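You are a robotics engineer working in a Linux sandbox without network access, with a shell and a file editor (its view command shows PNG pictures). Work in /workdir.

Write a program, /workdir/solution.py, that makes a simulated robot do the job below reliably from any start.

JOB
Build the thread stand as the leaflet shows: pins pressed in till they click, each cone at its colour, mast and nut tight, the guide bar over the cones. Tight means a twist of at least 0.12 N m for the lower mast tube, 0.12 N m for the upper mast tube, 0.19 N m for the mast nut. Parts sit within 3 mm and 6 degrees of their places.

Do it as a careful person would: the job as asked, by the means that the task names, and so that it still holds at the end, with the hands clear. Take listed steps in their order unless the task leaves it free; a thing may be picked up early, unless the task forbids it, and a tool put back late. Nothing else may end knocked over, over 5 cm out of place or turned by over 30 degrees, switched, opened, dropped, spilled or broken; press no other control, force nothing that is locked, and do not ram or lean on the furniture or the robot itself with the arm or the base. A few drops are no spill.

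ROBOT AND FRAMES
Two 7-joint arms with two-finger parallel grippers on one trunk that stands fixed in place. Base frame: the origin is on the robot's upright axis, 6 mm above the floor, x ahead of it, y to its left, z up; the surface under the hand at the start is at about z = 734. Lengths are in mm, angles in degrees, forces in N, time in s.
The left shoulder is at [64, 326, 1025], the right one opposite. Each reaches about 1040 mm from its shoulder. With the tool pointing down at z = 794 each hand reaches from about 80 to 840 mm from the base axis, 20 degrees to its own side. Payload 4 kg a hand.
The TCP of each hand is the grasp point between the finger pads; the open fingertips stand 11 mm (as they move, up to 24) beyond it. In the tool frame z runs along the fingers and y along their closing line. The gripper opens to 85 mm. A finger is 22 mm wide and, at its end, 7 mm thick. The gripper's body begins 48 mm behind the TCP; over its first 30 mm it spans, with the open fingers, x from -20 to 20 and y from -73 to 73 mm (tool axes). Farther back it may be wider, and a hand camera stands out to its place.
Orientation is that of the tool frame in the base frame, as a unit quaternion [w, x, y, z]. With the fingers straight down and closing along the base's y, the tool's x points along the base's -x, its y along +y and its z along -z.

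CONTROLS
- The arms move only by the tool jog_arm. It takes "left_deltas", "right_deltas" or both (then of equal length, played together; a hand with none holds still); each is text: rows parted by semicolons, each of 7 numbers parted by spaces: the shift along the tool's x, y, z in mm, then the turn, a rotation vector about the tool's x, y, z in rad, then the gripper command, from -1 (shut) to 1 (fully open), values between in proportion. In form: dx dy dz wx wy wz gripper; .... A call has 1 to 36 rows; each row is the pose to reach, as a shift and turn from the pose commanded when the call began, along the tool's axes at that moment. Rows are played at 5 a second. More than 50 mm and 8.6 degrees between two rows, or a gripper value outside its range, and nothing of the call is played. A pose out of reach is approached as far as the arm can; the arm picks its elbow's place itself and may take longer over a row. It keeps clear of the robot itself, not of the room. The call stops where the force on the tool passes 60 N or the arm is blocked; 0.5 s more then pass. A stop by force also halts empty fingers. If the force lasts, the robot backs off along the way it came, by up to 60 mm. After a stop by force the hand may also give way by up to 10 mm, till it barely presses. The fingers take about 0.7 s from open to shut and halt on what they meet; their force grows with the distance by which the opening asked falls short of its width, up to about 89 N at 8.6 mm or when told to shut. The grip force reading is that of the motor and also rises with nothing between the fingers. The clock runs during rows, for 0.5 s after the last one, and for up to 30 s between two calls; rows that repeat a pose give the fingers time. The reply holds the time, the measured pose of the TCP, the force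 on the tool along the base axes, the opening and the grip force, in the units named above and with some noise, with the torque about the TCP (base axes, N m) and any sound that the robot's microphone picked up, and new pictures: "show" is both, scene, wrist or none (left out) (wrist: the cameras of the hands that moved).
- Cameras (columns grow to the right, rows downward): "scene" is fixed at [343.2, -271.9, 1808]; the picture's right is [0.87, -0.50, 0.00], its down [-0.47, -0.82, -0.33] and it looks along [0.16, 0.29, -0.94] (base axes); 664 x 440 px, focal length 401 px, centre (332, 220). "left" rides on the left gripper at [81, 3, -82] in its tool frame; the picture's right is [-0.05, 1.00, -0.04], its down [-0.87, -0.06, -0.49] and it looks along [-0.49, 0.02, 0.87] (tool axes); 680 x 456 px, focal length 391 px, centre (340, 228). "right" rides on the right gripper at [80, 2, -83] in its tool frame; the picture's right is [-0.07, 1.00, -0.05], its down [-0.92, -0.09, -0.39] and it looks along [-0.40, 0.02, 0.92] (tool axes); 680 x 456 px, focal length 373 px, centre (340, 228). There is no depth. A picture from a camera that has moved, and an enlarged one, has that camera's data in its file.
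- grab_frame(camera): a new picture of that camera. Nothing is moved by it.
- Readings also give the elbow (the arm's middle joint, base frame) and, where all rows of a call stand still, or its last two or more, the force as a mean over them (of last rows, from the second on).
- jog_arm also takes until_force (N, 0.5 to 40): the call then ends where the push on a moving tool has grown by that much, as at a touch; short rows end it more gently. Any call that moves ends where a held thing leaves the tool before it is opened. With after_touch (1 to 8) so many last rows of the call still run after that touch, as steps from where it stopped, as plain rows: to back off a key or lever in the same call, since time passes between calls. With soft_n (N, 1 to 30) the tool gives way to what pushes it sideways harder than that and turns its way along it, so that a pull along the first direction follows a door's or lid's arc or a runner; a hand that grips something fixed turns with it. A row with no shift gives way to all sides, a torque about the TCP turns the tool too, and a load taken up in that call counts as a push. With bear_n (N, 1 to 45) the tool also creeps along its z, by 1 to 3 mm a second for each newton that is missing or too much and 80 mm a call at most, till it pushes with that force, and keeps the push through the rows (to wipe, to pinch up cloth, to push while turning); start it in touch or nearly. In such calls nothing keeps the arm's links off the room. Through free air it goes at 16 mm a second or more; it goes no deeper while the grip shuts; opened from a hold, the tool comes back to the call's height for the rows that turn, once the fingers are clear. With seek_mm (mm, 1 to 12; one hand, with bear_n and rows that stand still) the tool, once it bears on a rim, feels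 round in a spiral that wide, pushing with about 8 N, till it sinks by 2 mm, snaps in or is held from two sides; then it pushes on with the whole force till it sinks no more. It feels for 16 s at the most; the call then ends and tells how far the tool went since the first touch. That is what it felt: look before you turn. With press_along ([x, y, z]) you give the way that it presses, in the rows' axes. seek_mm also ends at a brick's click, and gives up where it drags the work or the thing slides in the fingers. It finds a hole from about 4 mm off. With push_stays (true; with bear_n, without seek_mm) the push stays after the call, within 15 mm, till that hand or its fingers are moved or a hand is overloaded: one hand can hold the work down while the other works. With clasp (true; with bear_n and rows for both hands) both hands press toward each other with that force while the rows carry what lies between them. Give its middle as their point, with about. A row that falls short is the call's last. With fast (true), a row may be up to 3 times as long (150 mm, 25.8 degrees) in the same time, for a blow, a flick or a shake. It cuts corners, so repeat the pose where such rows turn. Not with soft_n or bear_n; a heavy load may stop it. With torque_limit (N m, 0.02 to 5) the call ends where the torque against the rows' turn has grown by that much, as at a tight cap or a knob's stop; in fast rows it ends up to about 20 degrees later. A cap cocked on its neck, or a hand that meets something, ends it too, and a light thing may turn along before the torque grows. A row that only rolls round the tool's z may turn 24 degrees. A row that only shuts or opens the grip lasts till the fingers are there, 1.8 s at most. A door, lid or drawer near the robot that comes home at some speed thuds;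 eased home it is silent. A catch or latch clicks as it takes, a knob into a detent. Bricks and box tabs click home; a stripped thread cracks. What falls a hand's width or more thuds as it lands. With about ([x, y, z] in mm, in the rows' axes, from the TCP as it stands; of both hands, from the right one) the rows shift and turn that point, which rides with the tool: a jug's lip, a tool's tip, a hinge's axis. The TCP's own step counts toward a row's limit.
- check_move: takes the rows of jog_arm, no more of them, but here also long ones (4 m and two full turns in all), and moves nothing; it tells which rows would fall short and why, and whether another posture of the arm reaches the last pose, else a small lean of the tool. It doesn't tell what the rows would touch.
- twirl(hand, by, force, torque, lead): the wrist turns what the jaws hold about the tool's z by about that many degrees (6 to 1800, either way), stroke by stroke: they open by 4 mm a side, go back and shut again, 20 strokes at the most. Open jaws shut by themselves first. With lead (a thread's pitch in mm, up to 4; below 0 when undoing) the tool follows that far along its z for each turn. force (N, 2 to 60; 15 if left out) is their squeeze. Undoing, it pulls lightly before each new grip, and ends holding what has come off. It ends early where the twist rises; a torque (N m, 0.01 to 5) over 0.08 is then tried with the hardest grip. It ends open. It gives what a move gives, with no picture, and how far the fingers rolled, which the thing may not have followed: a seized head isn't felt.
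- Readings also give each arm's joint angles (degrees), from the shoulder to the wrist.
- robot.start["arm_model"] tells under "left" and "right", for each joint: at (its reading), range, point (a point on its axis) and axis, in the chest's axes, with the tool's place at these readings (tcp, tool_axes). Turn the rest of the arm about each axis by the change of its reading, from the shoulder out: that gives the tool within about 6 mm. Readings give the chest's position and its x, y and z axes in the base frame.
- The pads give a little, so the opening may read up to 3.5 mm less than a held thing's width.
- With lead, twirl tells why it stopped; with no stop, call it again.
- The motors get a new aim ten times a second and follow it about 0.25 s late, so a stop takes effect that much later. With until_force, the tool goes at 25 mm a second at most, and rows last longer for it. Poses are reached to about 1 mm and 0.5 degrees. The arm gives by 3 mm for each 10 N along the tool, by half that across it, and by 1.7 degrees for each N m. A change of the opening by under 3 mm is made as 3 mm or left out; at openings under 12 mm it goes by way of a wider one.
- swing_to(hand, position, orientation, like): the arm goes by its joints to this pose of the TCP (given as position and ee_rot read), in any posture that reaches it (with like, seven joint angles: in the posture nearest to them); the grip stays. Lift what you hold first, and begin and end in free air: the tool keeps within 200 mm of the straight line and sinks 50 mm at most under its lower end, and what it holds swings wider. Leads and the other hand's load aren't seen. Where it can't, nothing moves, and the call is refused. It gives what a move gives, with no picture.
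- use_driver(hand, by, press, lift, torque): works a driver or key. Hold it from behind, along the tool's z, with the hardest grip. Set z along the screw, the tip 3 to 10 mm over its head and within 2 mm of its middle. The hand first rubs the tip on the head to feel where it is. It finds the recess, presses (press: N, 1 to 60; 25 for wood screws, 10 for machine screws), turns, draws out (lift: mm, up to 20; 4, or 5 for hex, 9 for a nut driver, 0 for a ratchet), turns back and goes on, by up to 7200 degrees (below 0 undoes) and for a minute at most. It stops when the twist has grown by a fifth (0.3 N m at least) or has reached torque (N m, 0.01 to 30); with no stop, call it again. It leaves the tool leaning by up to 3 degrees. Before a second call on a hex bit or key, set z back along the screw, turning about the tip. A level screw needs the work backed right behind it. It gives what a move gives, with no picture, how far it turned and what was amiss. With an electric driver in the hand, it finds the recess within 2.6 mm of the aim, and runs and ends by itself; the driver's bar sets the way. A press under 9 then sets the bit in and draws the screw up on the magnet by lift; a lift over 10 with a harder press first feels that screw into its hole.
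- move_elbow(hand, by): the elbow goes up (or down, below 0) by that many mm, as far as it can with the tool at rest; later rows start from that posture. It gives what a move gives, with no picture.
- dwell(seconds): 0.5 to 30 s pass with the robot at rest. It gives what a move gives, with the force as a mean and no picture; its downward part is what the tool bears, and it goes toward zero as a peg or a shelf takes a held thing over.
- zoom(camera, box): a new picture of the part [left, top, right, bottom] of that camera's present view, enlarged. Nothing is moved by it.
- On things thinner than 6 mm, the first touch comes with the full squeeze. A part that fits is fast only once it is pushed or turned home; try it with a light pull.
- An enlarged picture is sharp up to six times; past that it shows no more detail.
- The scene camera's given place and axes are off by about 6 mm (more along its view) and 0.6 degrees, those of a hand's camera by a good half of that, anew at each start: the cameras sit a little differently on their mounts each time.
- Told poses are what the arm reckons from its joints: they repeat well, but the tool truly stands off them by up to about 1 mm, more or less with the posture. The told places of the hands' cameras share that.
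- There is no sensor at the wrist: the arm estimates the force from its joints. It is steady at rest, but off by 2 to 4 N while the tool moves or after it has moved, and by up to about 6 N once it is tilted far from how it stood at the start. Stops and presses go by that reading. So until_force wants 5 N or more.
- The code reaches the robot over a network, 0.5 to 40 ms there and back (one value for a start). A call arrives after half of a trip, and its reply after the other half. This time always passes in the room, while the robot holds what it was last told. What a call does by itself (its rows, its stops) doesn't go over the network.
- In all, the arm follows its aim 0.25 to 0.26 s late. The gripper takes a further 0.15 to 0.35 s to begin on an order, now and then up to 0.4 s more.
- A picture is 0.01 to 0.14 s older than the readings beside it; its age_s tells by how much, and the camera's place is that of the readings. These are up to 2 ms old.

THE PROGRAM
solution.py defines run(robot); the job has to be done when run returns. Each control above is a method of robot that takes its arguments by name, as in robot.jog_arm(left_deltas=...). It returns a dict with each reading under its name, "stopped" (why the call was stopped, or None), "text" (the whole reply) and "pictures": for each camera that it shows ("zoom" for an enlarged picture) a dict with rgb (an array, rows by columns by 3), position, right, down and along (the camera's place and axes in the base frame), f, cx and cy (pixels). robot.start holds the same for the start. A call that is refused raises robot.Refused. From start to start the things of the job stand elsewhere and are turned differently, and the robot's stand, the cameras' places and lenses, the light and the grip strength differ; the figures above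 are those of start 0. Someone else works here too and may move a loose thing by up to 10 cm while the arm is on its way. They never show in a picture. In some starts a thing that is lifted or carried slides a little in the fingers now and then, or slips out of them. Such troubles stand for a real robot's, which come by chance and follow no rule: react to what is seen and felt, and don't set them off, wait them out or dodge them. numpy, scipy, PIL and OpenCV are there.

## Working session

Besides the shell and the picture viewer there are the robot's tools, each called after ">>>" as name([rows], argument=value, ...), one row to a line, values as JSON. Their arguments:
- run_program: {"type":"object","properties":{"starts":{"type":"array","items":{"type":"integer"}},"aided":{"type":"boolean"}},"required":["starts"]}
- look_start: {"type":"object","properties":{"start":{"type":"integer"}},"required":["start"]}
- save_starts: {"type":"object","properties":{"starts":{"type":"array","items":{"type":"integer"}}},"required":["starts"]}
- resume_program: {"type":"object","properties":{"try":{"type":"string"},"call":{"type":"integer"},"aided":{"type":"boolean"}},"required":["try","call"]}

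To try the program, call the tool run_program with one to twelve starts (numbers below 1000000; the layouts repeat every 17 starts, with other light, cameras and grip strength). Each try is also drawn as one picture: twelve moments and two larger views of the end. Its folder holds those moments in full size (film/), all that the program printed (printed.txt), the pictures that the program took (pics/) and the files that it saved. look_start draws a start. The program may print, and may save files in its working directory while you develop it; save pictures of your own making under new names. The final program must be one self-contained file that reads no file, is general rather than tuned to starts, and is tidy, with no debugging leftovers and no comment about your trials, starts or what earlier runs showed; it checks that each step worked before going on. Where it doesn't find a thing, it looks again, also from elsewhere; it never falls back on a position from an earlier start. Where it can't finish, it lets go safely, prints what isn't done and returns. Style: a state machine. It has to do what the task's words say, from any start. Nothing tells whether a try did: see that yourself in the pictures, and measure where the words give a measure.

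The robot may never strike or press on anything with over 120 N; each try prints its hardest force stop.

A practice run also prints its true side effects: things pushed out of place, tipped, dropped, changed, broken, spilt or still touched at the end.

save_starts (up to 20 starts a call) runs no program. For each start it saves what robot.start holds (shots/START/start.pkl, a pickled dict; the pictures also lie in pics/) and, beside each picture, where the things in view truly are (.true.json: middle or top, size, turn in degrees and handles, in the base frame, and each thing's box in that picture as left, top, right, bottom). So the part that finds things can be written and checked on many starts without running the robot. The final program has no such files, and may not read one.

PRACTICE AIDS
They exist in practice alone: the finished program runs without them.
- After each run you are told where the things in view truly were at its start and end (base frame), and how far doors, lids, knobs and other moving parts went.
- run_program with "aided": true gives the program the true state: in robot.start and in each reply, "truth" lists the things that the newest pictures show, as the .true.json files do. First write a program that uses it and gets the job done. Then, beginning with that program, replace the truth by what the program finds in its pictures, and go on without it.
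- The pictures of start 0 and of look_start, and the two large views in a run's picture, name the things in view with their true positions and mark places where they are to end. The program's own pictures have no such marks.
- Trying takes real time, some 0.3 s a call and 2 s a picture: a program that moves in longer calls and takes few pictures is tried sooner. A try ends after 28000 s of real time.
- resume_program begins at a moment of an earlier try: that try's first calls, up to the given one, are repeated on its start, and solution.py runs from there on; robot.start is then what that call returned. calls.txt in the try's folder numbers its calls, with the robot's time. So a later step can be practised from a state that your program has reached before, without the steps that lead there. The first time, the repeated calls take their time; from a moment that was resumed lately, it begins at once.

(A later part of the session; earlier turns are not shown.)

```bash
cd /workdir; cat src/60_planning.py; cat dev/build.sh dev/two.sh; cat dev/dg.py
```

```text
# ---------------------------------------------------------------- planning

CRUISE, HOVER, LEEWAY = 150.0, 18.0, 11.0
MOST_LEAN, WATCH_YAW = 63.0, 110.0

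# A way to take a part: the tool's pose, and the part's width between the fingers.
# In a rough grasp the part may turn as the fingers shut.
Grasp = collections.namedtuple("Grasp", "cost arm part pose width rough")


def gaps(points, boxes):
    """How near the points come to each of the boxes, up to 40 mm."""
    points = points[((points > boxes.min((0, 1)) - 40) & (points < boxes.max((0, 1)) + 40)).all(1)]
    outside = np.maximum(boxes[:, :1] - points, points - boxes[:, 1:]).clip(0)
    return np.sqrt(dot(outside, outside).min(1, initial=1600))


def cheapest(options):
    return min(options, key=lambda option: option[0], default=None)


class Planner:
    """Chooses poses and ways for the hands that are within reach and clear of things."""

    def __init__(self, bench, arms):
        self.bench, self.arms, self.failed = bench, arms, []

    def raised(self, pose, load=None, height=CRUISE):
        """The pose, lifted till the hand and its load are that high over the table."""
        points = np.vstack([*corners(hand_boxes(40)), *([load.skin] if load else [])])
        return pose.shifted(UP * max(0, self.bench.table + height - pose.at(points)[:, 2].min()))

    @staticmethod
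    def above(pose, load):
        """The pose, lifted till the open fingers are well over the part that they were round."""
        tips = pose.at(corners(hand_boxes(40)[:2]))[..., 2].min()
        return pose.shifted(UP * (pose.at(load.skin)[:, 2].max() + 28 - tips))

    def cost(self, arm, pose, width, load, obstacles, start):
        """How awkward it is to take up or put down a load at this pose; inf if it can't be."""
        if arm.strain(pose.p, pose.R) > 1:
            return np.inf
        boxes = hand_boxes(width + LEEWAY)
        body = pose.at(corners(boxes[8:]))
        floor = self.bench.table + np.where(WORK_AREA.read(self.bench.bare, body), 8, 30)
        stops = [pose, self.above(pose, load), self.raised(pose, load)]
        strain = arm.strain(np.array([stop.p for stop in stops]), pose.R).max()
        if strain > 1 or (body[..., 2] < floor).any():
            return np.inf
        room = gaps(pose.local(obstacles), boxes)
        if room.min() < 1.5:
            return np.inf
        failures = sum(int(abs(pose.R[:, 1] @ bad.R[:, 1]) > 0.85) + int(pose.R[:, 0] @ bad.R[:, 0] > 0.85)
                       for bad in self.failed if norm(bad.p - pose.p) < 25)
        roll = abs(arm.posture(pose.p, pose.R)[2] - arm.posture(start.p, start.R)[2])
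        return 2 * strain**2 + 4 * np.sum((1 - room / 10).clip(0) ** 3) + 1.5 * failures + roll / 1500

    @staticmethod
    def holds(part, tilts=None):
        """Poses of the tool at a part's grips, each with its width, its stretch and a rank."""
        shape, standing = part.shape, part.pose.tilt < 30
        tilts = tilts or (range(-45, 46, 9) if standing else range(-180, 180, 10))
        for rank, grip in enumerate(shape.grips[:2] if standing and shape.slim else shape.grips):
            stretch = part.pose.at(np.linspace(grip.low, grip.high, 20))
            tilt, yaw = np.array(list(itertools.product(tilts, grip.yaws)), float).T
            yaw += azimuth(part.pose.R[2]) * isinstance(shape, Lathe)
            for R in tool_axes(yaw, heading(yaw + 90) * tilt[:, None]):
                pad = grip.low + UP * (11 * abs(R[2, 0]) + 10 * max(0, -R[2, 2]))
                pose = Pose(pad - R[:, 2] * (fingertip(grip.width) - 10), R)
                yield part.pose * pose, grip.width, stretch, rank * (6 if standing and shape.slim else 1)

    @staticmethod
    def rough_holds(part):
        """The like for pinching a part anywhere, only to bring it out into the open."""
        skin = part.skin
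        for spot, yaw, tilt in itertools.product(part.pose.at(part.shape.handles), range(0, 360, 10),
                                                 range(-60, 61, 15)):
            R = tool_axes(yaw, heading(yaw + 90.0) * tilt)
            x, y, z = ((skin - spot) @ R).T
            for aside in (0, -7, 7):
                across = y[(abs(x - aside) < 12) & (z < 12)]
                width = np.ptp(across) if len(across) else OPEN
                if 5 < width < OPEN - 6:
                    offset = R @ [aside, across.min() + width / 2, 6 - fingertip(width)]
                    yield Pose(spot + offset, R), width, spot[None], width / 2 + norm(spot - part.middle) / 4

    def grasps(self, part, tilts=None, rough=False):
        """The ways to take a part, with the tool tilted against the part's axis."""
        skin, options = part.skin, []
        obstacles, clutter = (points[norm(points - part.middle) < far] for points, far in
                              ((self.bench.obstacles(part), 330), (self.bench.clutter, 90)))
        for pose, width, stretch, rank in self.rough_holds(part) if rough else self.holds(part, tilts):
            if abs(pose.R[2, 1]) > 0.3 or -pose.axis[2] < np.cos(np.radians(MOST_LEAN)):
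                continue
            boxes, tip = hand_boxes(width + LEEWAY), fingertip(width)
            lack = skin[:, 2].min() + 1.5 - pose.at(corners(hand_boxes(width)[:2]))[..., 2].min()
            pose = pose.shifted(UP * max(0, lack))
            x, _, z = pose.local(stretch).T
            bite = np.minimum(tip - z, 11 - abs(x)).max()
            if bite < 1 or gaps(pose.local(skin), boxes).min() < 1:
                continue
            x, y, z = pose.local(clutter).T
            snags = np.sum((abs(x) < 13) & (abs(abs(y) - boxes[0, 0, 1] - 3) < 8) & (z < tip))
            risk = (((180 - pose.tilt) / 35) ** 2 + 4 * abs(pose.R[2, 1]) + 1 / bite + 0.1 * rank
                    + 1.5 * snags / (snags + 10))
            load = Part(part.shape, pose.inverse() * part.pose)
            for arm in self.arms:
                crossing = np.clip(arm.sign * (self.bench.base.middle - part.middle)[1] / 300, 0, 2)
                cost = self.cost(arm, pose, width, load, obstacles, arm.pose)
                if cost < np.inf:
                    cost += risk + crossing + 0.3 * (arm.watched is not None)
                    options.append(Grasp(cost, arm, part, pose, width, rough))
        return options

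    def placing(self, arm, load, width, goal, obstacles, start):
        """The best pose of the tool to hold its load at the goal, with its cost, or None."""
        shape, kit, table, options = load.shape, self.bench.kit, self.bench.table, []
        staged = goal.at(shape.skin)[:, 2].min() < table + 1
        screwed = shape in (kit.lower, kit.upper, kit.nut) and not staged
        slack = staged * (shape.slack if goal.tilt < 1 else min(shape.slack, 10))
        fingers = corners(hand_boxes(width)[:8])
        for yaw, ease in itertools.product(shape.turns, {0, slack / 2, slack}):
            pose = goal * Pose(R=turn(UP * yaw)) * load.pose.inverse()
            lean = 180 - pose.tilt - ease
            if not 0 <= lean < (30 if screwed and shape is kit.nut else MOST_LEAN):
                continue
            if ease:
                pose = pose.turned(turn(unit(np.cross(UP, pose.axis)) * ease), goal.p)
                pose = pose.shifted(UP * (table - pose.at(load.skin)[:, 2].min()))
            if pose.at(fingers)[..., 2].min() > table - 3:
                hidden = (shape is kit.nut) * abs(pose.R[:, 1] @ heading(-WATCH_YAW * arm.sign))
                cost = (self.cost(arm, pose, width, load, obstacles, start) + (lean / 45) ** 2
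                        + ease / 40 + 0.9 * (screwed and lean > 3) + 0.3 * hidden)
                options += [(cost, pose)] if cost < np.inf else []
        return cheapest(options)

    def transfer(self, grasps, goal):
        """The grasp that is best for bringing a part to the goal, or None."""
        best, placings = None, {}
        for grasp in sorted(grasps, key=lambda grasp: grasp.cost):
            if best and grasp.cost > best.cost:
                break
            load = Part(grasp.part.shape, grasp.pose.inverse() * grasp.part.pose)
            hold = (grasp.arm, *np.r_[load.pose.p, load.middle, 20 * load.pose.axis].round())
            if hold not in placings:
                placings[hold] = self.placing(grasp.arm, load, grasp.width, goal,
                                              self.bench.obstacles(grasp.part), grasp.pose)
            if placings[hold] and (not best or grasp.cost + placings[hold][0] < best.cost):
                best = grasp._replace(cost=grasp.cost + placings[hold][0])
        return best

    def stages(self, part, stance):
        """The part at bare spots of the table, tilted as in the stance; the handiest first."""
        shape, table = part.shape, self.bench.table
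        ways = range(0, 360, 30 if isinstance(shape, Bar) else 60 if 5 < stance.tilt < 175 else 360)
        rests = [grounded(shape, turn(UP * way) @ stance.R, table) for way in ways]
        room = ndimage.distance_transform_edt(self.bench.bare) * WORK_AREA.step
        others = cKDTree(self.bench.obstacles(part)[:, :2])
        places = WORK_AREA.points(np.argwhere(room[::8, ::8] > 15) * 8)
        free = np.minimum(WORK_AREA.read(room, places), others.query(places[:, :2])[0]).clip(0, 70)
        costs = (norm((places - part.middle)[:, :2]) + 1.5 * norm((places - [520, 0, 0]) * [1, 0.7, 0])
                 - 4 * free)
        used = {rest: [] for rest in rests}
        for place, rest in itertools.product(places[np.argsort(costs)], rests):
            stage = Part(shape, rest.shifted(place))
            if (all(norm(place - other) > 90 for other in used[rest])
                    and WORK_AREA.read(room, stage.skin).min() > 8
                    and others.query(stage.skin[::5, :2])[0].min() > 20):
                used[rest].append(place)
                yield stage

    def way_round(self, part, seat):
        """A grasp and a place to put a part down, from where it can be taken better."""
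        def options(grasps, stance):
            for stage in itertools.islice(self.stages(part, stance), 10 if stance is upright else 60):
                grasp = onward = self.transfer(grasps, stage.pose)
                if grasp and stance is not part.pose:
                    stood = upright.shifted(stage.middle * [1, 1, 0])
                    onward = self.transfer(self.grasps(stage), stood if stance is flat and shape.slack else seat)
                if onward:
                    yield grasp.cost + onward.cost, grasp, stage.pose

        shape = part.shape
        upright, flat = (shape.rest(tilt, 0, self.bench.table) for tilt in (0, shape.lying_tilt))
        stands = isinstance(shape, Lathe) and (shape.slack or part.pose.tilt < 5)
        for rough, stances in (False, [upright, flat] if stands else [flat]), (True, [part.pose]):
            grasps = self.grasps(part, rough=rough)
            for stance in stances if grasps else ():
                option = cheapest(itertools.islice(options(grasps, stance), 4))
                if option:
                    return option[1:]
        return None, None

    def clear(self, arm, pose, obstacles, margin):
        """Whether the hand and its load keep that far from everything."""
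        room = gaps(pose.local(obstacles), hand_boxes(max(arm.opening, arm.width))).min()
        if arm.load:
            skin = arm.load.shape.skin
            box = np.array([[skin.min(0), skin.max(0)]])
            room = min(room, gaps((pose * arm.load.pose).local(obstacles), box)[0])
        return room > margin

    def routes(self, arm, goal):
        """Stops that lead up, across and down to the goal; the lowest way first."""
        def climb(pose, height):
            top = self.raised(pose, arm.load, height)
            span = top.p - WRIST * top.axis - arm.shoulder
            excess = span[2] - np.sqrt(max(STRETCH**2 - span[:2] @ span[:2], 0))
            if excess <= 0 or top.p[2] < pose.p[2] + 1:
                return [top]
            inward = norm(span[:2]) - np.sqrt(STRETCH**2 - span[2] ** 2)
            return [top.shifted(-UP * min(excess, top.p[2] - pose.p[2])),
                    top.shifted(-inward * heading(azimuth(span)))]

        obstacles = self.bench.obstacles()
        for height in np.arange(CRUISE, 360, 40):
            up, down = climb(arm.pose, height), climb(goal, height)[::-1]
            across = [up[-1], *arm.course([up[-1], down[0]], 25, 12)]
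            if all(self.clear(arm, pose, obstacles, 15) for pose in across):
                yield [*up, *down, goal]

    def viewpoints(self, arm, target, yaw, slant, distance):
        """Poses near the wanted one from which the camera looks at the target."""
        obstacles = self.bench.obstacles()
        for farther, aside, flatter in itertools.product(
                (0, 70, 140, 220, 320), (0, -15, 15, -30, 30, -50, 50), (0, -7, 7, -15)):
            pose = arm.viewpoint(target, yaw + aside * arm.sign, slant + flatter, distance + farther)
            if (arm.strain(pose.p, pose.R) < 0.9 and arm.posture(pose.p, pose.R)[0] > 380
                    and self.raised(pose, arm.load).p[2] == pose.p[2]
                    and self.clear(arm, pose, obstacles, 30)):
                yield pose

    def apart(self, arm, pose, other, way):
        """Whether an arm at a pose leaves room for the other one on its way."""
        def bones(arm, pose):
            hand = pose.at([(0, 0, 0), (80, 0, -90), (0, 0, -100), (0, 0, -200), (0, 0, -WRIST)])
            return np.vstack([hand, np.linspace(hand[-1], arm.shoulder + UP * 450, 8)[1:4]])

        passed = np.vstack([bones(other, stop) for stop in way])
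        return norm(bones(arm, pose)[:, None] - passed).min() > 215

    def shortfall(self, base):
        """By how much the arms fail to get a hand upright over the mast, with the base here."""
        wrist = (base * self.bench.kit.steps[-1].seat).p + UP * (75 + WRIST)
        return min(norm(wrist - arm.shoulder) for arm in self.arms) - STRETCH

    def drag(self):
        """The shortest pull on the base's stud that brings it within reach over bare table."""
        base, options = self.bench.base, []
        for way in heading(np.arange(90.0, 271.0, 10.0)):
            pose = base.pose
            for length in range(5, 200, 5):
                stud = pose.at(base.shape.stud)
                lever = stud - pose.p
                trail = np.degrees(np.cross(lever, 5 * way)[2] / (85**2 + lever @ lever))
                pose = pose.turned(turn(UP * trail), stud).shifted(5 * way)
                if not WORK_AREA.read(self.bench.bare, pose.at(base.shape.skin)).all():
                    break
                options.append((length + 5 * max(0, self.shortfall(pose) + 12), length * way))
        return cheapest(options)
#!/bin/sh
# build.sh dev|final
cd /workdir
if [ "$1" = final ]; then cat src/*.py | grep -v -E '^\s*(LOG|SHOW)\(' > solution.py; else cat src/*.py dev/rec.py > solution.py; echo "_INJECT={$2}" >> solution.py; fi
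python3 -c "import ast;ast.parse(open('solution.py').read())"; wc -l solution.py
#!/bin/sh
# two.sh script args: both shards
s=$1; shift
timeout 560 python3 $s 0 "$@" > /tmp/s0.txt 2>&1 &
timeout 560 python3 $s 1 "$@" > /tmp/s1.txt 2>&1; wait; cat /tmp/s0.txt /tmp/s1.txt
# planner-only play-through of hard fallen cases
exec(open('dev/mc.py').read().replace("names=sys.argv[3:]","names=[]")); exec('def fcase'+open('dev/fb.py').read().split('def fcase')[1])
def LOG(*a): pass
def play(b,st):
    B=b.bench; o=''; t=time.time()
    for k in range(14):
        try:
            s=b.choose()
            if s==b.dig_out: s=s(); o+=' DIG'
        except Setback as e: o+=' FAIL '+str(e); break
        g=b.grasp; o+=f" {g.part.shape.name[:8]}{'~' if g.rough else ''}{g.cost:.0f}/{180-g.pose.tilt:.0f}"+(f'>{b.stage.tilt:.0f}' if b.stage else '')
        if b.stage:
            g.part.pose=b.stage; sh=g.part.shape
            if sh is B.kit.bar and b.stage.tilt>5: g.part.pose=sh.rest(3.7,azimuth(b.stage.R[:,0]),B.table).shifted(g.part.middle*[1,1,0])
        else: b.step.done=True; B.loose.remove(g.part)
        if st.done: break
    return o+' %.0fs'%(time.time()-t)
for f in ['025_156_0837','025_153_0790'][int(sys.argv[1])::2]:
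    b,B,V,x=fcase(f'dev/cases/{f}.pkl'); B.find_parts(V,around=b.spot[:2]); print(f,play(b,b.step),flush=True)
for seed in [10,118,41,174][int(sys.argv[1])::2]:
    s,A,B,P,st,part,on=case(seed); b=Builder(A[0].robot); b.arms,b.bench,b.planner=A,B,P; print(seed,play(b,st),flush=True)
```

```bash
cd /workdir; cat src/50_bench.py
```

```text
# ------------------------------------------------------------------- bench

SURE, LIKELY, FAINT = 0.42, 0.24, 0.16


class Step:
    """A part to mount, and its seat in the base's frame.

    On its way down, the part meets what it goes onto at the height mouth over the seat, and
    rests at the height play till it is pressed home, or turned home with at least the twist."""

    def __init__(self, number, shape, seat, onto=None, play=0.0, twist=None):
        self.number, self.shape, self.seat = number, shape, Pose(seat)
        self.onto, self.play, self.twist = onto, play, twist
        self.mouth = onto.seat.p[2] + onto.shape.length - seat[2] if onto else 10.1
        self.done, self.screwed, self.buried, self.tries = False, False, False, 0


class Kit:
    """The parts of the stand, and the leaflet's steps."""

    def __init__(self, size, colours):
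        self.size, self.base, self.bar = size, Base(size), Bar(size)
        self.cones = [Lathe(f"{colour} cone", CONE, colour, size, (50, 70), (58, 73), (32, 55))
                      for colour in colours]
        shaft = (68, 94), (50, 80), (32, 62), (18, 48)
        self.upper = Lathe("upper mast tube", UPPER, "brass", size, *shaft)
        self.lower = Lathe("lower mast tube", LOWER, "steel", size, *shaft)
        self.holder = Lathe("cone holder", HOLDER, "black", size, (6.5, 17))
        self.pin = Lathe("pin", PIN, "steel", size, (14.5, 46), (44, 70), (54, 72), (30, 60))
        self.nut = Lathe("mast nut", NUT, "black", size, (3, 11.5))
        self.shapes = [*self.cones, self.upper, self.lower, self.holder, self.bar, self.pin, self.nut]
        holes, stud, up = self.base.holes, self.base.stud, UP * size
        pins = [Step(2, self.pin, hole - 10.1 * up, play=7) for hole in holes]
        lower = Step(3, self.lower, stud + 0.5 * up, play=5, twist=0.12)
        holders = [Step(4, self.holder, pin.seat.p + 13.1 * up, pin) for pin in pins]
        cones = [Step(5, cone, pin.seat.p + 17 * up, pin) for cone, pin in zip(self.cones, pins)]
        upper = Step(6, self.upper, stud + 97.3 * up, lower, play=5, twist=0.12)
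        bar = Step(7, self.bar, stud + 194 * up, upper)
        nut = Step(8, self.nut, stud + 211 * up, upper, play=8.5, twist=0.19)
        self.steps = [*pins, lower, *holders, *cones, upper, bar, nut]


class Bench:
    """What is known of the table and of the things on it."""

    def __init__(self):
        self.kit = self.base = None
        self.loose, self.suspects, self.doubted = [], [], []
        self.leaflet = self.clutter = np.zeros((0, 3))
        self.bare = self.first_roughness = None

    @property
    def table(self):
        return self.base.pose.p[2] - BASE_HEIGHT * self.kit.size if self.base else 740.0

    def mounted(self, base=None):
        return [Part(step.shape, (base or self.base.pose) * step.seat)
                for step in self.kit.steps if step.done]

    def seat(self, step):
        return self.base.pose * step.seat

    def on_seat(self, part, step):
        """Whether a part has gone onto its place, even if it is not yet home."""
        error = self.seat(step).inverse() * part.pose
        return norm(error.p[:2]) < 3 and -5 < error.p[2] < step.play + 3 and error.tilt < 7

    def parts(self, without=None):
        return [part for part in self.loose + self.mounted() if part is not without]

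    def beside(self, part):
        return [other for other in self.parts() if not other.overlaps(part)]

    def due(self):
        """The steps that come next in the leaflet."""
        steps = [step for step in self.kit.steps if not step.done]
        return [step for step in steps if step.number == steps[0].number]

    def urgency(self, step, parts=None):
        """2 if a loose part for the step is on its seat, 1 if one is in the way near the base."""
        def near(part):
            return (abs(self.base.pose.local(part.skin)[:, :2]) < self.base.shape.half + 15).all(1).any()

        return max((2 if self.on_seat(part, step) else int(near(part))
                    for part in parts or self.loose if part.shape is step.shape), default=0)

    def missing(self, shape):
        wanted = sum(step.shape is shape for step in self.kit.steps)
        return wanted - sum(part.shape is shape for part in self.parts())

    def obstacles(self, without=None):
        """Points on everything, and under the guide bar, where a hand could not rise."""
        parts = [self.base, *self.parts(without)] if self.base else []
        under = [part.skin - UP * depth for part in parts if isinstance(part.shape, Bar)
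                 for depth in np.arange(30, part.middle[2] - self.table - 60, 30)]
        return np.vstack([self.leaflet, *under, *(part.skin for part in parts)])

    def map_table(self, views):
        """Notes where the table is bare, and where the boards have pegs, racks or rims."""
        search = Search(views)
        if self.first_roughness is None:
            self.first_roughness = self.roughness(search)
        cells = WORK_AREA.points(np.argwhere(np.ones(WORK_AREA.shape))).reshape(*WORK_AREA.shape, 3)
        under_base = (abs(self.base.pose.local(cells)[..., :2]) < self.base.shape.half + 19).all(2)
        plain = (search.share("plain", self.table + 3) > 0.5) | under_base
        patches, _ = ndimage.label(ndimage.binary_opening(plain, iterations=4))
        self.bare = ndimage.binary_closing(patches == np.median(patches[under_base]))
        rough = cells[(search.share("plain", self.table + 15) < 0.5) & ~self.bare]
        known = cKDTree(np.vstack([part.skin[:, :2] for part in [self.base, *self.parts()]]))
        self.clutter = rough[known.query(rough[:, :2])[0] > 5] + UP * (self.table + 21)

    def roughness(self, search):
        return np.array([search.share("rough", self.table + height) for height in (5, 13, 21)])

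    def changed(self, search):
        """The cells near which something has come to lie since the table was first seen."""
        now = self.roughness(search)
        news = ((now > 0.7) * (now - self.first_roughness)).clip(0).mean(0)
        return ndimage.maximum_filter(ndimage.gaussian_filter(news, 1.5), 31) > 0.25

    def rests(self, shape, manner):
        """The poses in which a shape may stand, lean, lie, or be wedged between other things."""
        levels = table, board, higher = self.table + np.array([0, 1.1, 2.1]) * BOARD_HEIGHT
        if shape is self.kit.bar and manner == "wedged":
            return [shape.rest(tilt, way, level, slope) for tilt, way, level, slope in itertools.product(
                range(-78, 90, 20), range(0, 360, 5), (table, higher, higher + 91), range(-42, 43, 6))]
        if shape is self.kit.bar:
            level = {"stands": board + 1, "leans": table, "lies": higher}[manner]
            return [shape.rest(2, way, level) for way in range(0, 360, 3)]
        squat = shape.length < 2 * shape.radius
        if manner == "stands":
            stances = [(0, level) for level in levels]
        elif manner == "leans":
            stances = [] if shape.slim else [(20, table), *((180, level) for level in levels if squat)]
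        elif manner == "lies":
            stances = [(shape.lying_tilt, level) for level in levels]
            stances += [(shape.lying_tilt + propped, table) for propped in (-16, 12)]
        elif shape.slim:
            stances = itertools.product(range(10, 180, 10), (table, board, self.base.pose.p[2] - 1))
        else:
            stances = itertools.product(range(18, 180, 18), table + np.arange(0, 20 + shape.length, 6))
        step = 20 if squat or manner == "wedged" and not shape.slim else 8
        return [shape.rest(tilt, way, level) for tilt, level in stances
                for way in np.arange(0, 360, step / (np.sin(np.radians(tilt)) + 1e-9) ** 0.5)]

    def ground(self, points):
        """The height of the base, or else of the table, under points."""
        over_base = (abs(self.base.pose.local(points)[..., :2]) < self.base.shape.half - 2).all(-1)
        return np.where(over_base, self.base.pose.p[2], self.table)

    def above_ground(self, part):
        return (part.skin[:, 2] - self.ground(part.skin)).min() > -2.5

    def fit_freely(self, shape, pose, views):
        """The fit near a pose. The nut's faces look much alike, so it is tried either way up."""
        poses = [pose]
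        if shape is self.kit.nut:
            poses.append(reversed_pose(shape, pose).shifted(pose.axis * shape.z[2]))
        parts = [fit(Part(shape, pose), views, (2, 3, 2, 1.5, 1, 1), (2, 2, 2), (2, 2, 2),
                     screens=self.parts()) for pose in poses]
        part = max(parts, key=lambda part: part.score * (1 - 0.05 * part.pose.axis[2]))
        part.score *= self.above_ground(part)
        return part

    def fit_lying(self, shape, pose, views):
        """The fits of a round part that lies flat near a pose, with its foot at either end.

        They are favoured, since a part is more often flat than propped."""
        middle = pose.at(shape.middle)
        ground = float(self.ground(middle))
        levels = {ground, max(ground, self.table + BOARD_HEIGHT)}
        for level, way in itertools.product(levels, azimuth(pose.axis) + np.array([0, 180])):
            rest = shape.rest(shape.lying_tilt, way, level).shifted(middle * [1, 1, 0])
            rest = Search(views).polish(shape, rest, flat=True)
            part = fit(Part(shape, rest), views, (2, 1.5, 1, 1), (2, 2, 0.05), (0.05, 0.05, 2),
                       screens=self.parts())
            part.score *= 1.2 * self.above_ground(part)
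            yield part

    def check_base(self, views, *screens):
        """Tells whether the pictures show the base about where it was, and follows it."""
        base = fit(self.base, views, (6, 4, 2, 1, 1), (2, 2, 0), (0, 0, 2), screens=[*screens, *self.parts()])
        LOG('base', base.score, base.pose.p)
        if base.score > SURE:
            self.base = base
        return self.base is base

    def check_parts(self, views, parts):
        """Forgets those of the loose parts that the pictures don't show where they were."""
        for part in [part for part in parts if sum(view.sees(part) for view in views) > 1]:
            seen = fit(part, views, (3, 2, 1, 1), (1, 1, 1), (1, 1, 1), screens=self.beside(part))
            if seen.score < 0.6 * part.score:
                self.loose.remove(part)
            elif part.pose.tilt < 30:
                part.pose = plumbed(seen)

    def check_suspect(self, views, suspect):
        """Accepts a suspect, or doubts it, by enlarged pictures of it."""
        shape, pose = suspect.shape, suspect.pose
        fits = [fit(suspect, views, (4, 3, 2, 1.5, 1, 1), (2, 2, 2), (2, 2, 2), screens=self.beside(suspect))]
        if shape is self.kit.nut or pose.tilt > 60 and shape is not self.kit.bar:
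            fits += [self.fit_freely(shape, reversed_pose(shape, pose), views),
                     *self.fit_lying(shape, pose, views)]
        seen = likeliest(fits)
        LOG('INSPECT', shape.name, suspect.middle, suspect.score, '->', seen.score, seen.support, seen.middle-suspect.middle, round(seen.pose.tilt)); SHOW(views, [seen])
        if seen.score > 0.3:
            suspect.pose = seen.pose
            self.accept([suspect], 0)
        else:
            self.doubted.append(suspect)

    def find_parts(self, views, around=None, anywhere=False):
        """Looks for the parts that are missing: on their seats, standing, leaning or lying.

        What is only faintly seen is noted as a suspect."""
        kit, search, candidates = self.kit, Search(views), []
        lost = {step.shape for step in self.due() if step.tries and self.missing(step.shape)}
        for step, shape in itertools.product(self.due(), lost):
            for height in np.arange(step.play / 2, min(step.mouth, 24), 5):
                part = Part(shape, self.seat(step).shifted(UP * height))
                candidates.append(fit(part, views, (3, 2, 1, 1), (1, 1, 3), (2, 2, 4), screens=self.beside(part)))
        self.accept(candidates)
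        area = ~WORK_AREA.near(self.leaflet[self.leaflet[:, 2] > self.table + 25], 9)
        near = WORK_AREA.near([self.base.middle if around is None else around], 220)
        area &= around is None or near
        changed = area & (anywhere or self.changed(search))
        areas = {"stands": area, "leans": changed, "lies": changed, "wedged": changed & near}
        for manner, shape in itertools.product(areas, kit.shapes):
            if not self.missing(shape) or manner == "wedged" and shape not in lost:
                continue
            allowed = areas[manner] & ~WORK_AREA.near([part.middle for part in self.parts()], 10)
            cap = [("pale", UP * 81 * kit.size)] * (manner in ("lies", "wedged") and shape in kit.cones)
            poses = search.guesses(shape, self.rests(shape, manner), self.missing(shape) + 4,
                                   shape.spots + cap, allowed)
            if manner == "lies" and shape is not kit.bar:
                candidates += [part for pose in poses for part in self.fit_lying(shape, pose, views)]
                poses += [reversed_pose(shape, pose) for pose in poses]
            if manner != "stands":
                poses = [search.polish(shape, pose) for pose in poses]
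            candidates += [self.fit_freely(shape, pose, views) for pose in poses]
            LOG(manner, shape.name, [(c.middle.round().tolist(), round(c.pose.tilt), round(float(c.score), 2)) for c in sorted(candidates,key=lambda c:-c.score) if c.shape is shape][:2]) if poses and not anywhere else 0
            self.accept([part for part in candidates if part.shape is shape])
        self.suspects = []
        for part in sorted(candidates, key=lambda part: -part.score):
            alike = [other for other in self.suspects + self.doubted if other.shape is part.shape]
            enough = sum(other.shape is part.shape for other in self.suspects) > self.missing(part.shape) + 1
            if part.score > FAINT and self.has_room(part) and not (enough or any(map(part.overlaps, alike))):
                self.suspects.append(part)

    def has_room(self, part):
        """Whether such a part is missing, and would not be in the place of another one."""
        kit = self.kit
        poles = self.due() + [step for step in kit.steps if step.shape is kit.lower and part.shape in kit.cones]
        threaded = any(norm(self.seat(step).local(part.middle)[:2]) < 8 for step in poles)
        others = [other for other in self.parts() if other.shape is part.shape or not threaded]
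        return self.missing(part.shape) and not any(part.overlaps(other) or other.buries(part) for other in others)

    def accept(self, candidates, score=SURE):
        """Takes the best of the candidates for the parts that are missing."""
        for part in sorted(candidates, key=lambda part: -part.score):
            if part.score > score and self.has_room(part):
                part.pose = plumbed(part)
                self.loose.append(part)

    def find_base(self, views):
        """Looks for the base plate. The first time, it tells the kit's size and order of colours."""
        def poses():
            if self.base:
                yield self.base.pose
            levels = self.table + (np.zeros(1) if self.kit else np.arange(-24, 25, 8))
            rests = [shape.rest(0, way, level) for level in levels for way in range(0, 360, 2)]
            for label, colour in itertools.product(shape.labels[[0, 3]], ("red", "blue", "green")):
                yield from search.guesses(shape, rests, 2, [(colour, label)] + shape.spots)

        search, shape = Search(views), self.kit.base if self.kit else Base(1)
        for pose in poses():
            base = fit(Part(shape, pose), views, (8, 5, 3, 2, 1, 1), (6, 6, 6), (0, 0, 2),
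                       0 if self.kit else 0.03, screens=self.mounted(pose) if self.kit else ())
            if base.score > 0.5:
                self.kit = self.kit or Kit(base.size, read_labels(views, base))
                self.base, base.shape, base.size = base, self.kit.base, 1.0
                return
        raise Setback("the base is not found")


def plumbed(part):
    """A part's pose; quite upright if it is round and stands nearly so."""
    stands = part.pose.tilt < 3 and isinstance(part.shape, Lathe)
    return Pose(part.middle - part.shape.middle) if stands else part.pose


def reversed_pose(shape, pose):
    return pose.turned(turn(180 * pose.R[:, 0]), pose.at(shape.middle))


def read_labels(views, base):
    """The colours of the base's labels, in the order of its holes."""
    labels = base.pose.at(base.shape.labels * base.size)
    votes = {colour: sum(sample(view.paints[colour], view.project(labels)[None])[0] for view in views)
             for colour in COLOURS}
    return max(itertools.permutations(COLOURS),
               key=lambda order: sum(int(votes[colour][k]) for k, colour in enumerate(order)))


def find_leaflet(points, table):
    """Points all over the leaflet, a card folded like a tent, from the features printed on it."""
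    points = points[(abs(points - [800, 0, table + 190]) < [500, 800, 160]).all(1)]
    if len(points) < 30:
        raise Setback("the leaflet is not found")
    a, b, c = points[np.random.default_rng(0).integers(len(points), size=(3, 200))]
    normals = np.cross(b - a, c - a)
    near = abs(dot(points - a[:, None], unit(normals)[:, None])) < 4
    points = points[near[np.argmax(near.sum(1) * (norm(normals) > 1))]]
    normal = np.linalg.svd(points - points.mean(0), full_matrices=False)[2][2]
    along = unit(np.cross(UP, normal))
    face = Pose(points.mean(0), np.c_[along, np.cross(normal, along), normal])
    low, high = np.sort(face.local(points), 0)[[2, -3]]
    front = face.at(sheet((low + high) / 2, *((high - low)[:2] / 2 + 40), 12))
    ridge, back = front[np.argmax(front[:, 2])], np.cross(UP, along)
    return np.vstack([front, front - 2 * np.outer((front - ridge) @ back, back)])
```

```bash
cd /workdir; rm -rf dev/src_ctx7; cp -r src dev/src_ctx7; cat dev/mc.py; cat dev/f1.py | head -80
```

```text
# Monte Carlo of fallen parts through the planner: mc.py shard seconds [shape words]
exec(open('/workdir/dev/p1.py').read())
rng=np.random.default_rng(int(sys.argv[1])); T0=time.time(); stat=collections.defaultdict(list); names=sys.argv[3:]
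S=[s for s in sorted(SETS) if s not in(2,18)]
def case(seed):
    rng=np.random.default_rng(seed); s=S[rng.integers(len(S))]; A,B,P=bench(s)
    if s in(27,28,31): B.base.pose=B.base.pose.shifted(P.drag()[1])
    K=B.kit; num=rng.choice([2,2,3,4,4,5,5,6,7,8]); c=[x for x in K.steps if x.number==num]; st=c[rng.integers(len(c))]
    if names and not any(st.shape.name.endswith(n) for n in names): return
    for x in K.steps:
        if x is st: break
        x.done=True; B.loose.remove([q for q in B.loose if q.shape is x.shape][0])
    part=[q for q in B.loose if q.shape is st.shape][0]; sh=st.shape; tree=cKDTree(np.vstack([B.leaflet]+[q.skin for q in B.parts(part)]))
    for _ in range(500):
        xy=np.r_[B.seat(st).p[:2]+rng.normal(0,55,2),0]
        tilt=3.7 if sh is K.bar else sh.lying_tilt if sh.slim else rng.choice([0,90,180]) if sh is K.nut else rng.choice([0,sh.lying_tilt,sh.lying_tilt,sh.lying_tilt])
        on=(abs(B.base.pose.local(xy)[:2])<K.base.half).all()
        if sh is K.bar and on: lev=B.base.pose.p[2]+93*K.size
        else: lev=B.base.pose.p[2] if on else B.table+(0 if WORK_AREA.read(B.bare,xy) else 8.7)
        part.pose=sh.rest(tilt,rng.uniform(0,360),lev).shifted(xy)
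        if not on and (abs(B.base.pose.local(part.skin)[:,:2])<K.base.half).all(1).any(): continue
        if sh is not K.bar and any(map(part.overlaps,B.parts(part))): continue
        if cKDTree(B.leaflet[:,:2]).query(part.middle[:2])[0]<10: continue
        if tree.query(part.skin)[0].min()>2 or (sh is K.bar and on): break
    return s,A,B,P,st,part,on
if __name__=='__main__' and 'mc' in sys.argv[0]:
  seed=int(sys.argv[1])
  while time.time()-T0<float(sys.argv[2]):
    seed+=2; c=case(seed)
    if not c: continue
    s,A,B,P,st,part,on=c; t=time.time(); o=f'seed {seed} L{s} {st.shape.name} on={on} loc={B.base.pose.local(part.middle).round()} tilt {part.pose.tilt:.0f} az {wrap(azimuth(part.pose.axis)-azimuth(B.base.pose.R[:,0])):.0f} reach {min(norm((part.middle-a.shoulder)[:2]) for a in A):.0f}:'; ok=False
    for k in range(4):
        gs=P.grasps(part); g=P.transfer(gs,B.seat(st))
        if g: o+=f' seat {g.cost:.1f}'; ok=True; break
        g,stage=P.way_round(part,B.seat(st))
        if not g: o+=f' FAIL grasps={len(gs)}'; break
        o+=f" stage@{stage.tilt:.0f} {g.cost:.1f} {g.rough}"; part.pose=stage
    stat[st.shape.name.split()[-1]].append((ok,k,time.time()-t))
    if not ok: print(o,'%.0fs'%(time.time()-t),flush=True)
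  for k,v in stat.items(): v=np.array(v,float); print(k,len(v),'ok %.2f stages %.2f t %.1f max %.0f'%(*v.mean(0),v[:,2].max()))
# kinematic dry run of the state machine
exec(open('/workdir/dev/p1.py').read())
class FR:
    class Refused(Exception): pass
    def __init__(s,start): s.start=start; s.r=dict(start); s.t=0; s.B=None
    def pose(s,k): return Pose(s.r[k+'_position'],Rotation.from_quat(np.roll(s.r[k+'_ee_rot'],-1)).as_matrix())
    def set(s,k,P):
        a=s.B.arms[k=='right']; s.r[k+'_position']=P.p; s.r[k+'_ee_rot']=np.roll(Rotation.from_matrix(P.R).as_quat(),1); s.r[k+'_joint angles']=[0,20,0,70,0,80,-a.sign*a.posture(P.p,P.R)[2]]
    def rows(s,kw):
        k='left' if 'left_deltas' in kw else 'right'; R=np.array([[float(x) for x in r.split()] for r in kw[k+'_deltas'].split(';')]); assert len(R)<=36
        return k,R,[s.pose(k)*Pose(r[:3],turn(np.degrees(r[3:6]))) for r in R]
    def check_move(s,**kw):
        k,R,P=s.rows(kw); a=s.B.arms[k=='right']; m=max(a.strain(p.p,p.R) for p in P)
        if m>1.2: LOG('!!check',m,[np.round(a.posture(p.p,p.R)) for p in P if a.strain(p.p,p.R)==m][0])
        return {'text':'every row is in reach' if m<=1.2 else ''}
    def jog_arm(s,**kw):
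        k,R,P=s.rows(kw); f=3 if kw.get('fast') else 1; B=s.B
        for a,b in zip([s.pose(k)]+P,P): assert norm(a.p-b.p)<50*f and np.degrees(Rotation.from_matrix(a.R.T@b.R).magnitude())<8.6*f,(a.p,b.p)
        s.set(k,P[-1]); s.t+=len(R)/5+.5; w=(R[-1,6]+1)*42.5
        if 'until_force' in kw and B.arm.load: s.set(k,B.place)
        s.r[k+'_width']=w or (B.grasp.width if B.grasp else 7.6); return {**s.r,'stopped':None,'text':'snap','heard':'snap' if 'bear_n' in kw else None}
    def swing_to(s,hand,position,orientation,like): s.set(hand,Pose(position,Rotation.from_quat(np.roll(orientation,-1)).as_matrix())); return s.r
    def twirl(s,**k): return {**s.r,'stopped':'torque asked for','fingers rolled':2}
class FV:
    camera=Pose()
    def blank(*a): pass
Arm.snap=lambda *a:FV()
def fit(part,*a,**k): p=Part(part.shape,part.pose); p.support=.6; p.score=.6-1e-4*abs(wrap(azimuth(p.pose.R[:,0])-yaw0)); return p
def LOG(*a):
    global o
    if VERB: print(*a)
    if a[0] in('drag','!!check'): o+=f' {a}'
    if a[0]=='PLAN': o+=f' {a[1].replace("cone h","h").replace("mast n","n")[:2]}{a[2][0].upper()}{a[3]:.1f}'+('>ST' if a[10] is not None else '')
def SHOW(*a): pass
calibrate=refine_calibration=lambda *a:None
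sel=[int(a) for a in sys.argv[2:]] or [s for s in sorted(SETS) if s not in(2,18)]; VERB=len(sel)==1
for s in sel[int(sys.argv[1])::2]:
    A,B0,P=bench(s); rb=FR(A[0].robot.start); b=rb.B=Builder(rb); o=f'{s}:'; t=time.time(); yaw0=azimuth(B0.base.pose.R[:,0]); B0.base.score=.7
    for q in B0.loose: q.score=.6
    find_leaflet=lambda *a:B0.leaflet
    def fb(v): b.bench.kit,b.bench.base=B0.kit,B0.base
    def fp(v,around=None,anywhere=False):
        if around is None: b.bench.loose=B0.loose
        elif b.stage and b.bench.missing(b.step.shape): b.bench.loose.append(Part(b.step.shape,b.stage))
    b.bench.find_base=fb; b.bench.find_parts=fp; b.bench.check_parts=b.bench.map_table=lambda *a:None; b.bench.bare=B0.bare
    b.run(); print(o,'sim %.0fs real %.0fs'%(rb.t,time.time()-t),flush=True)
```

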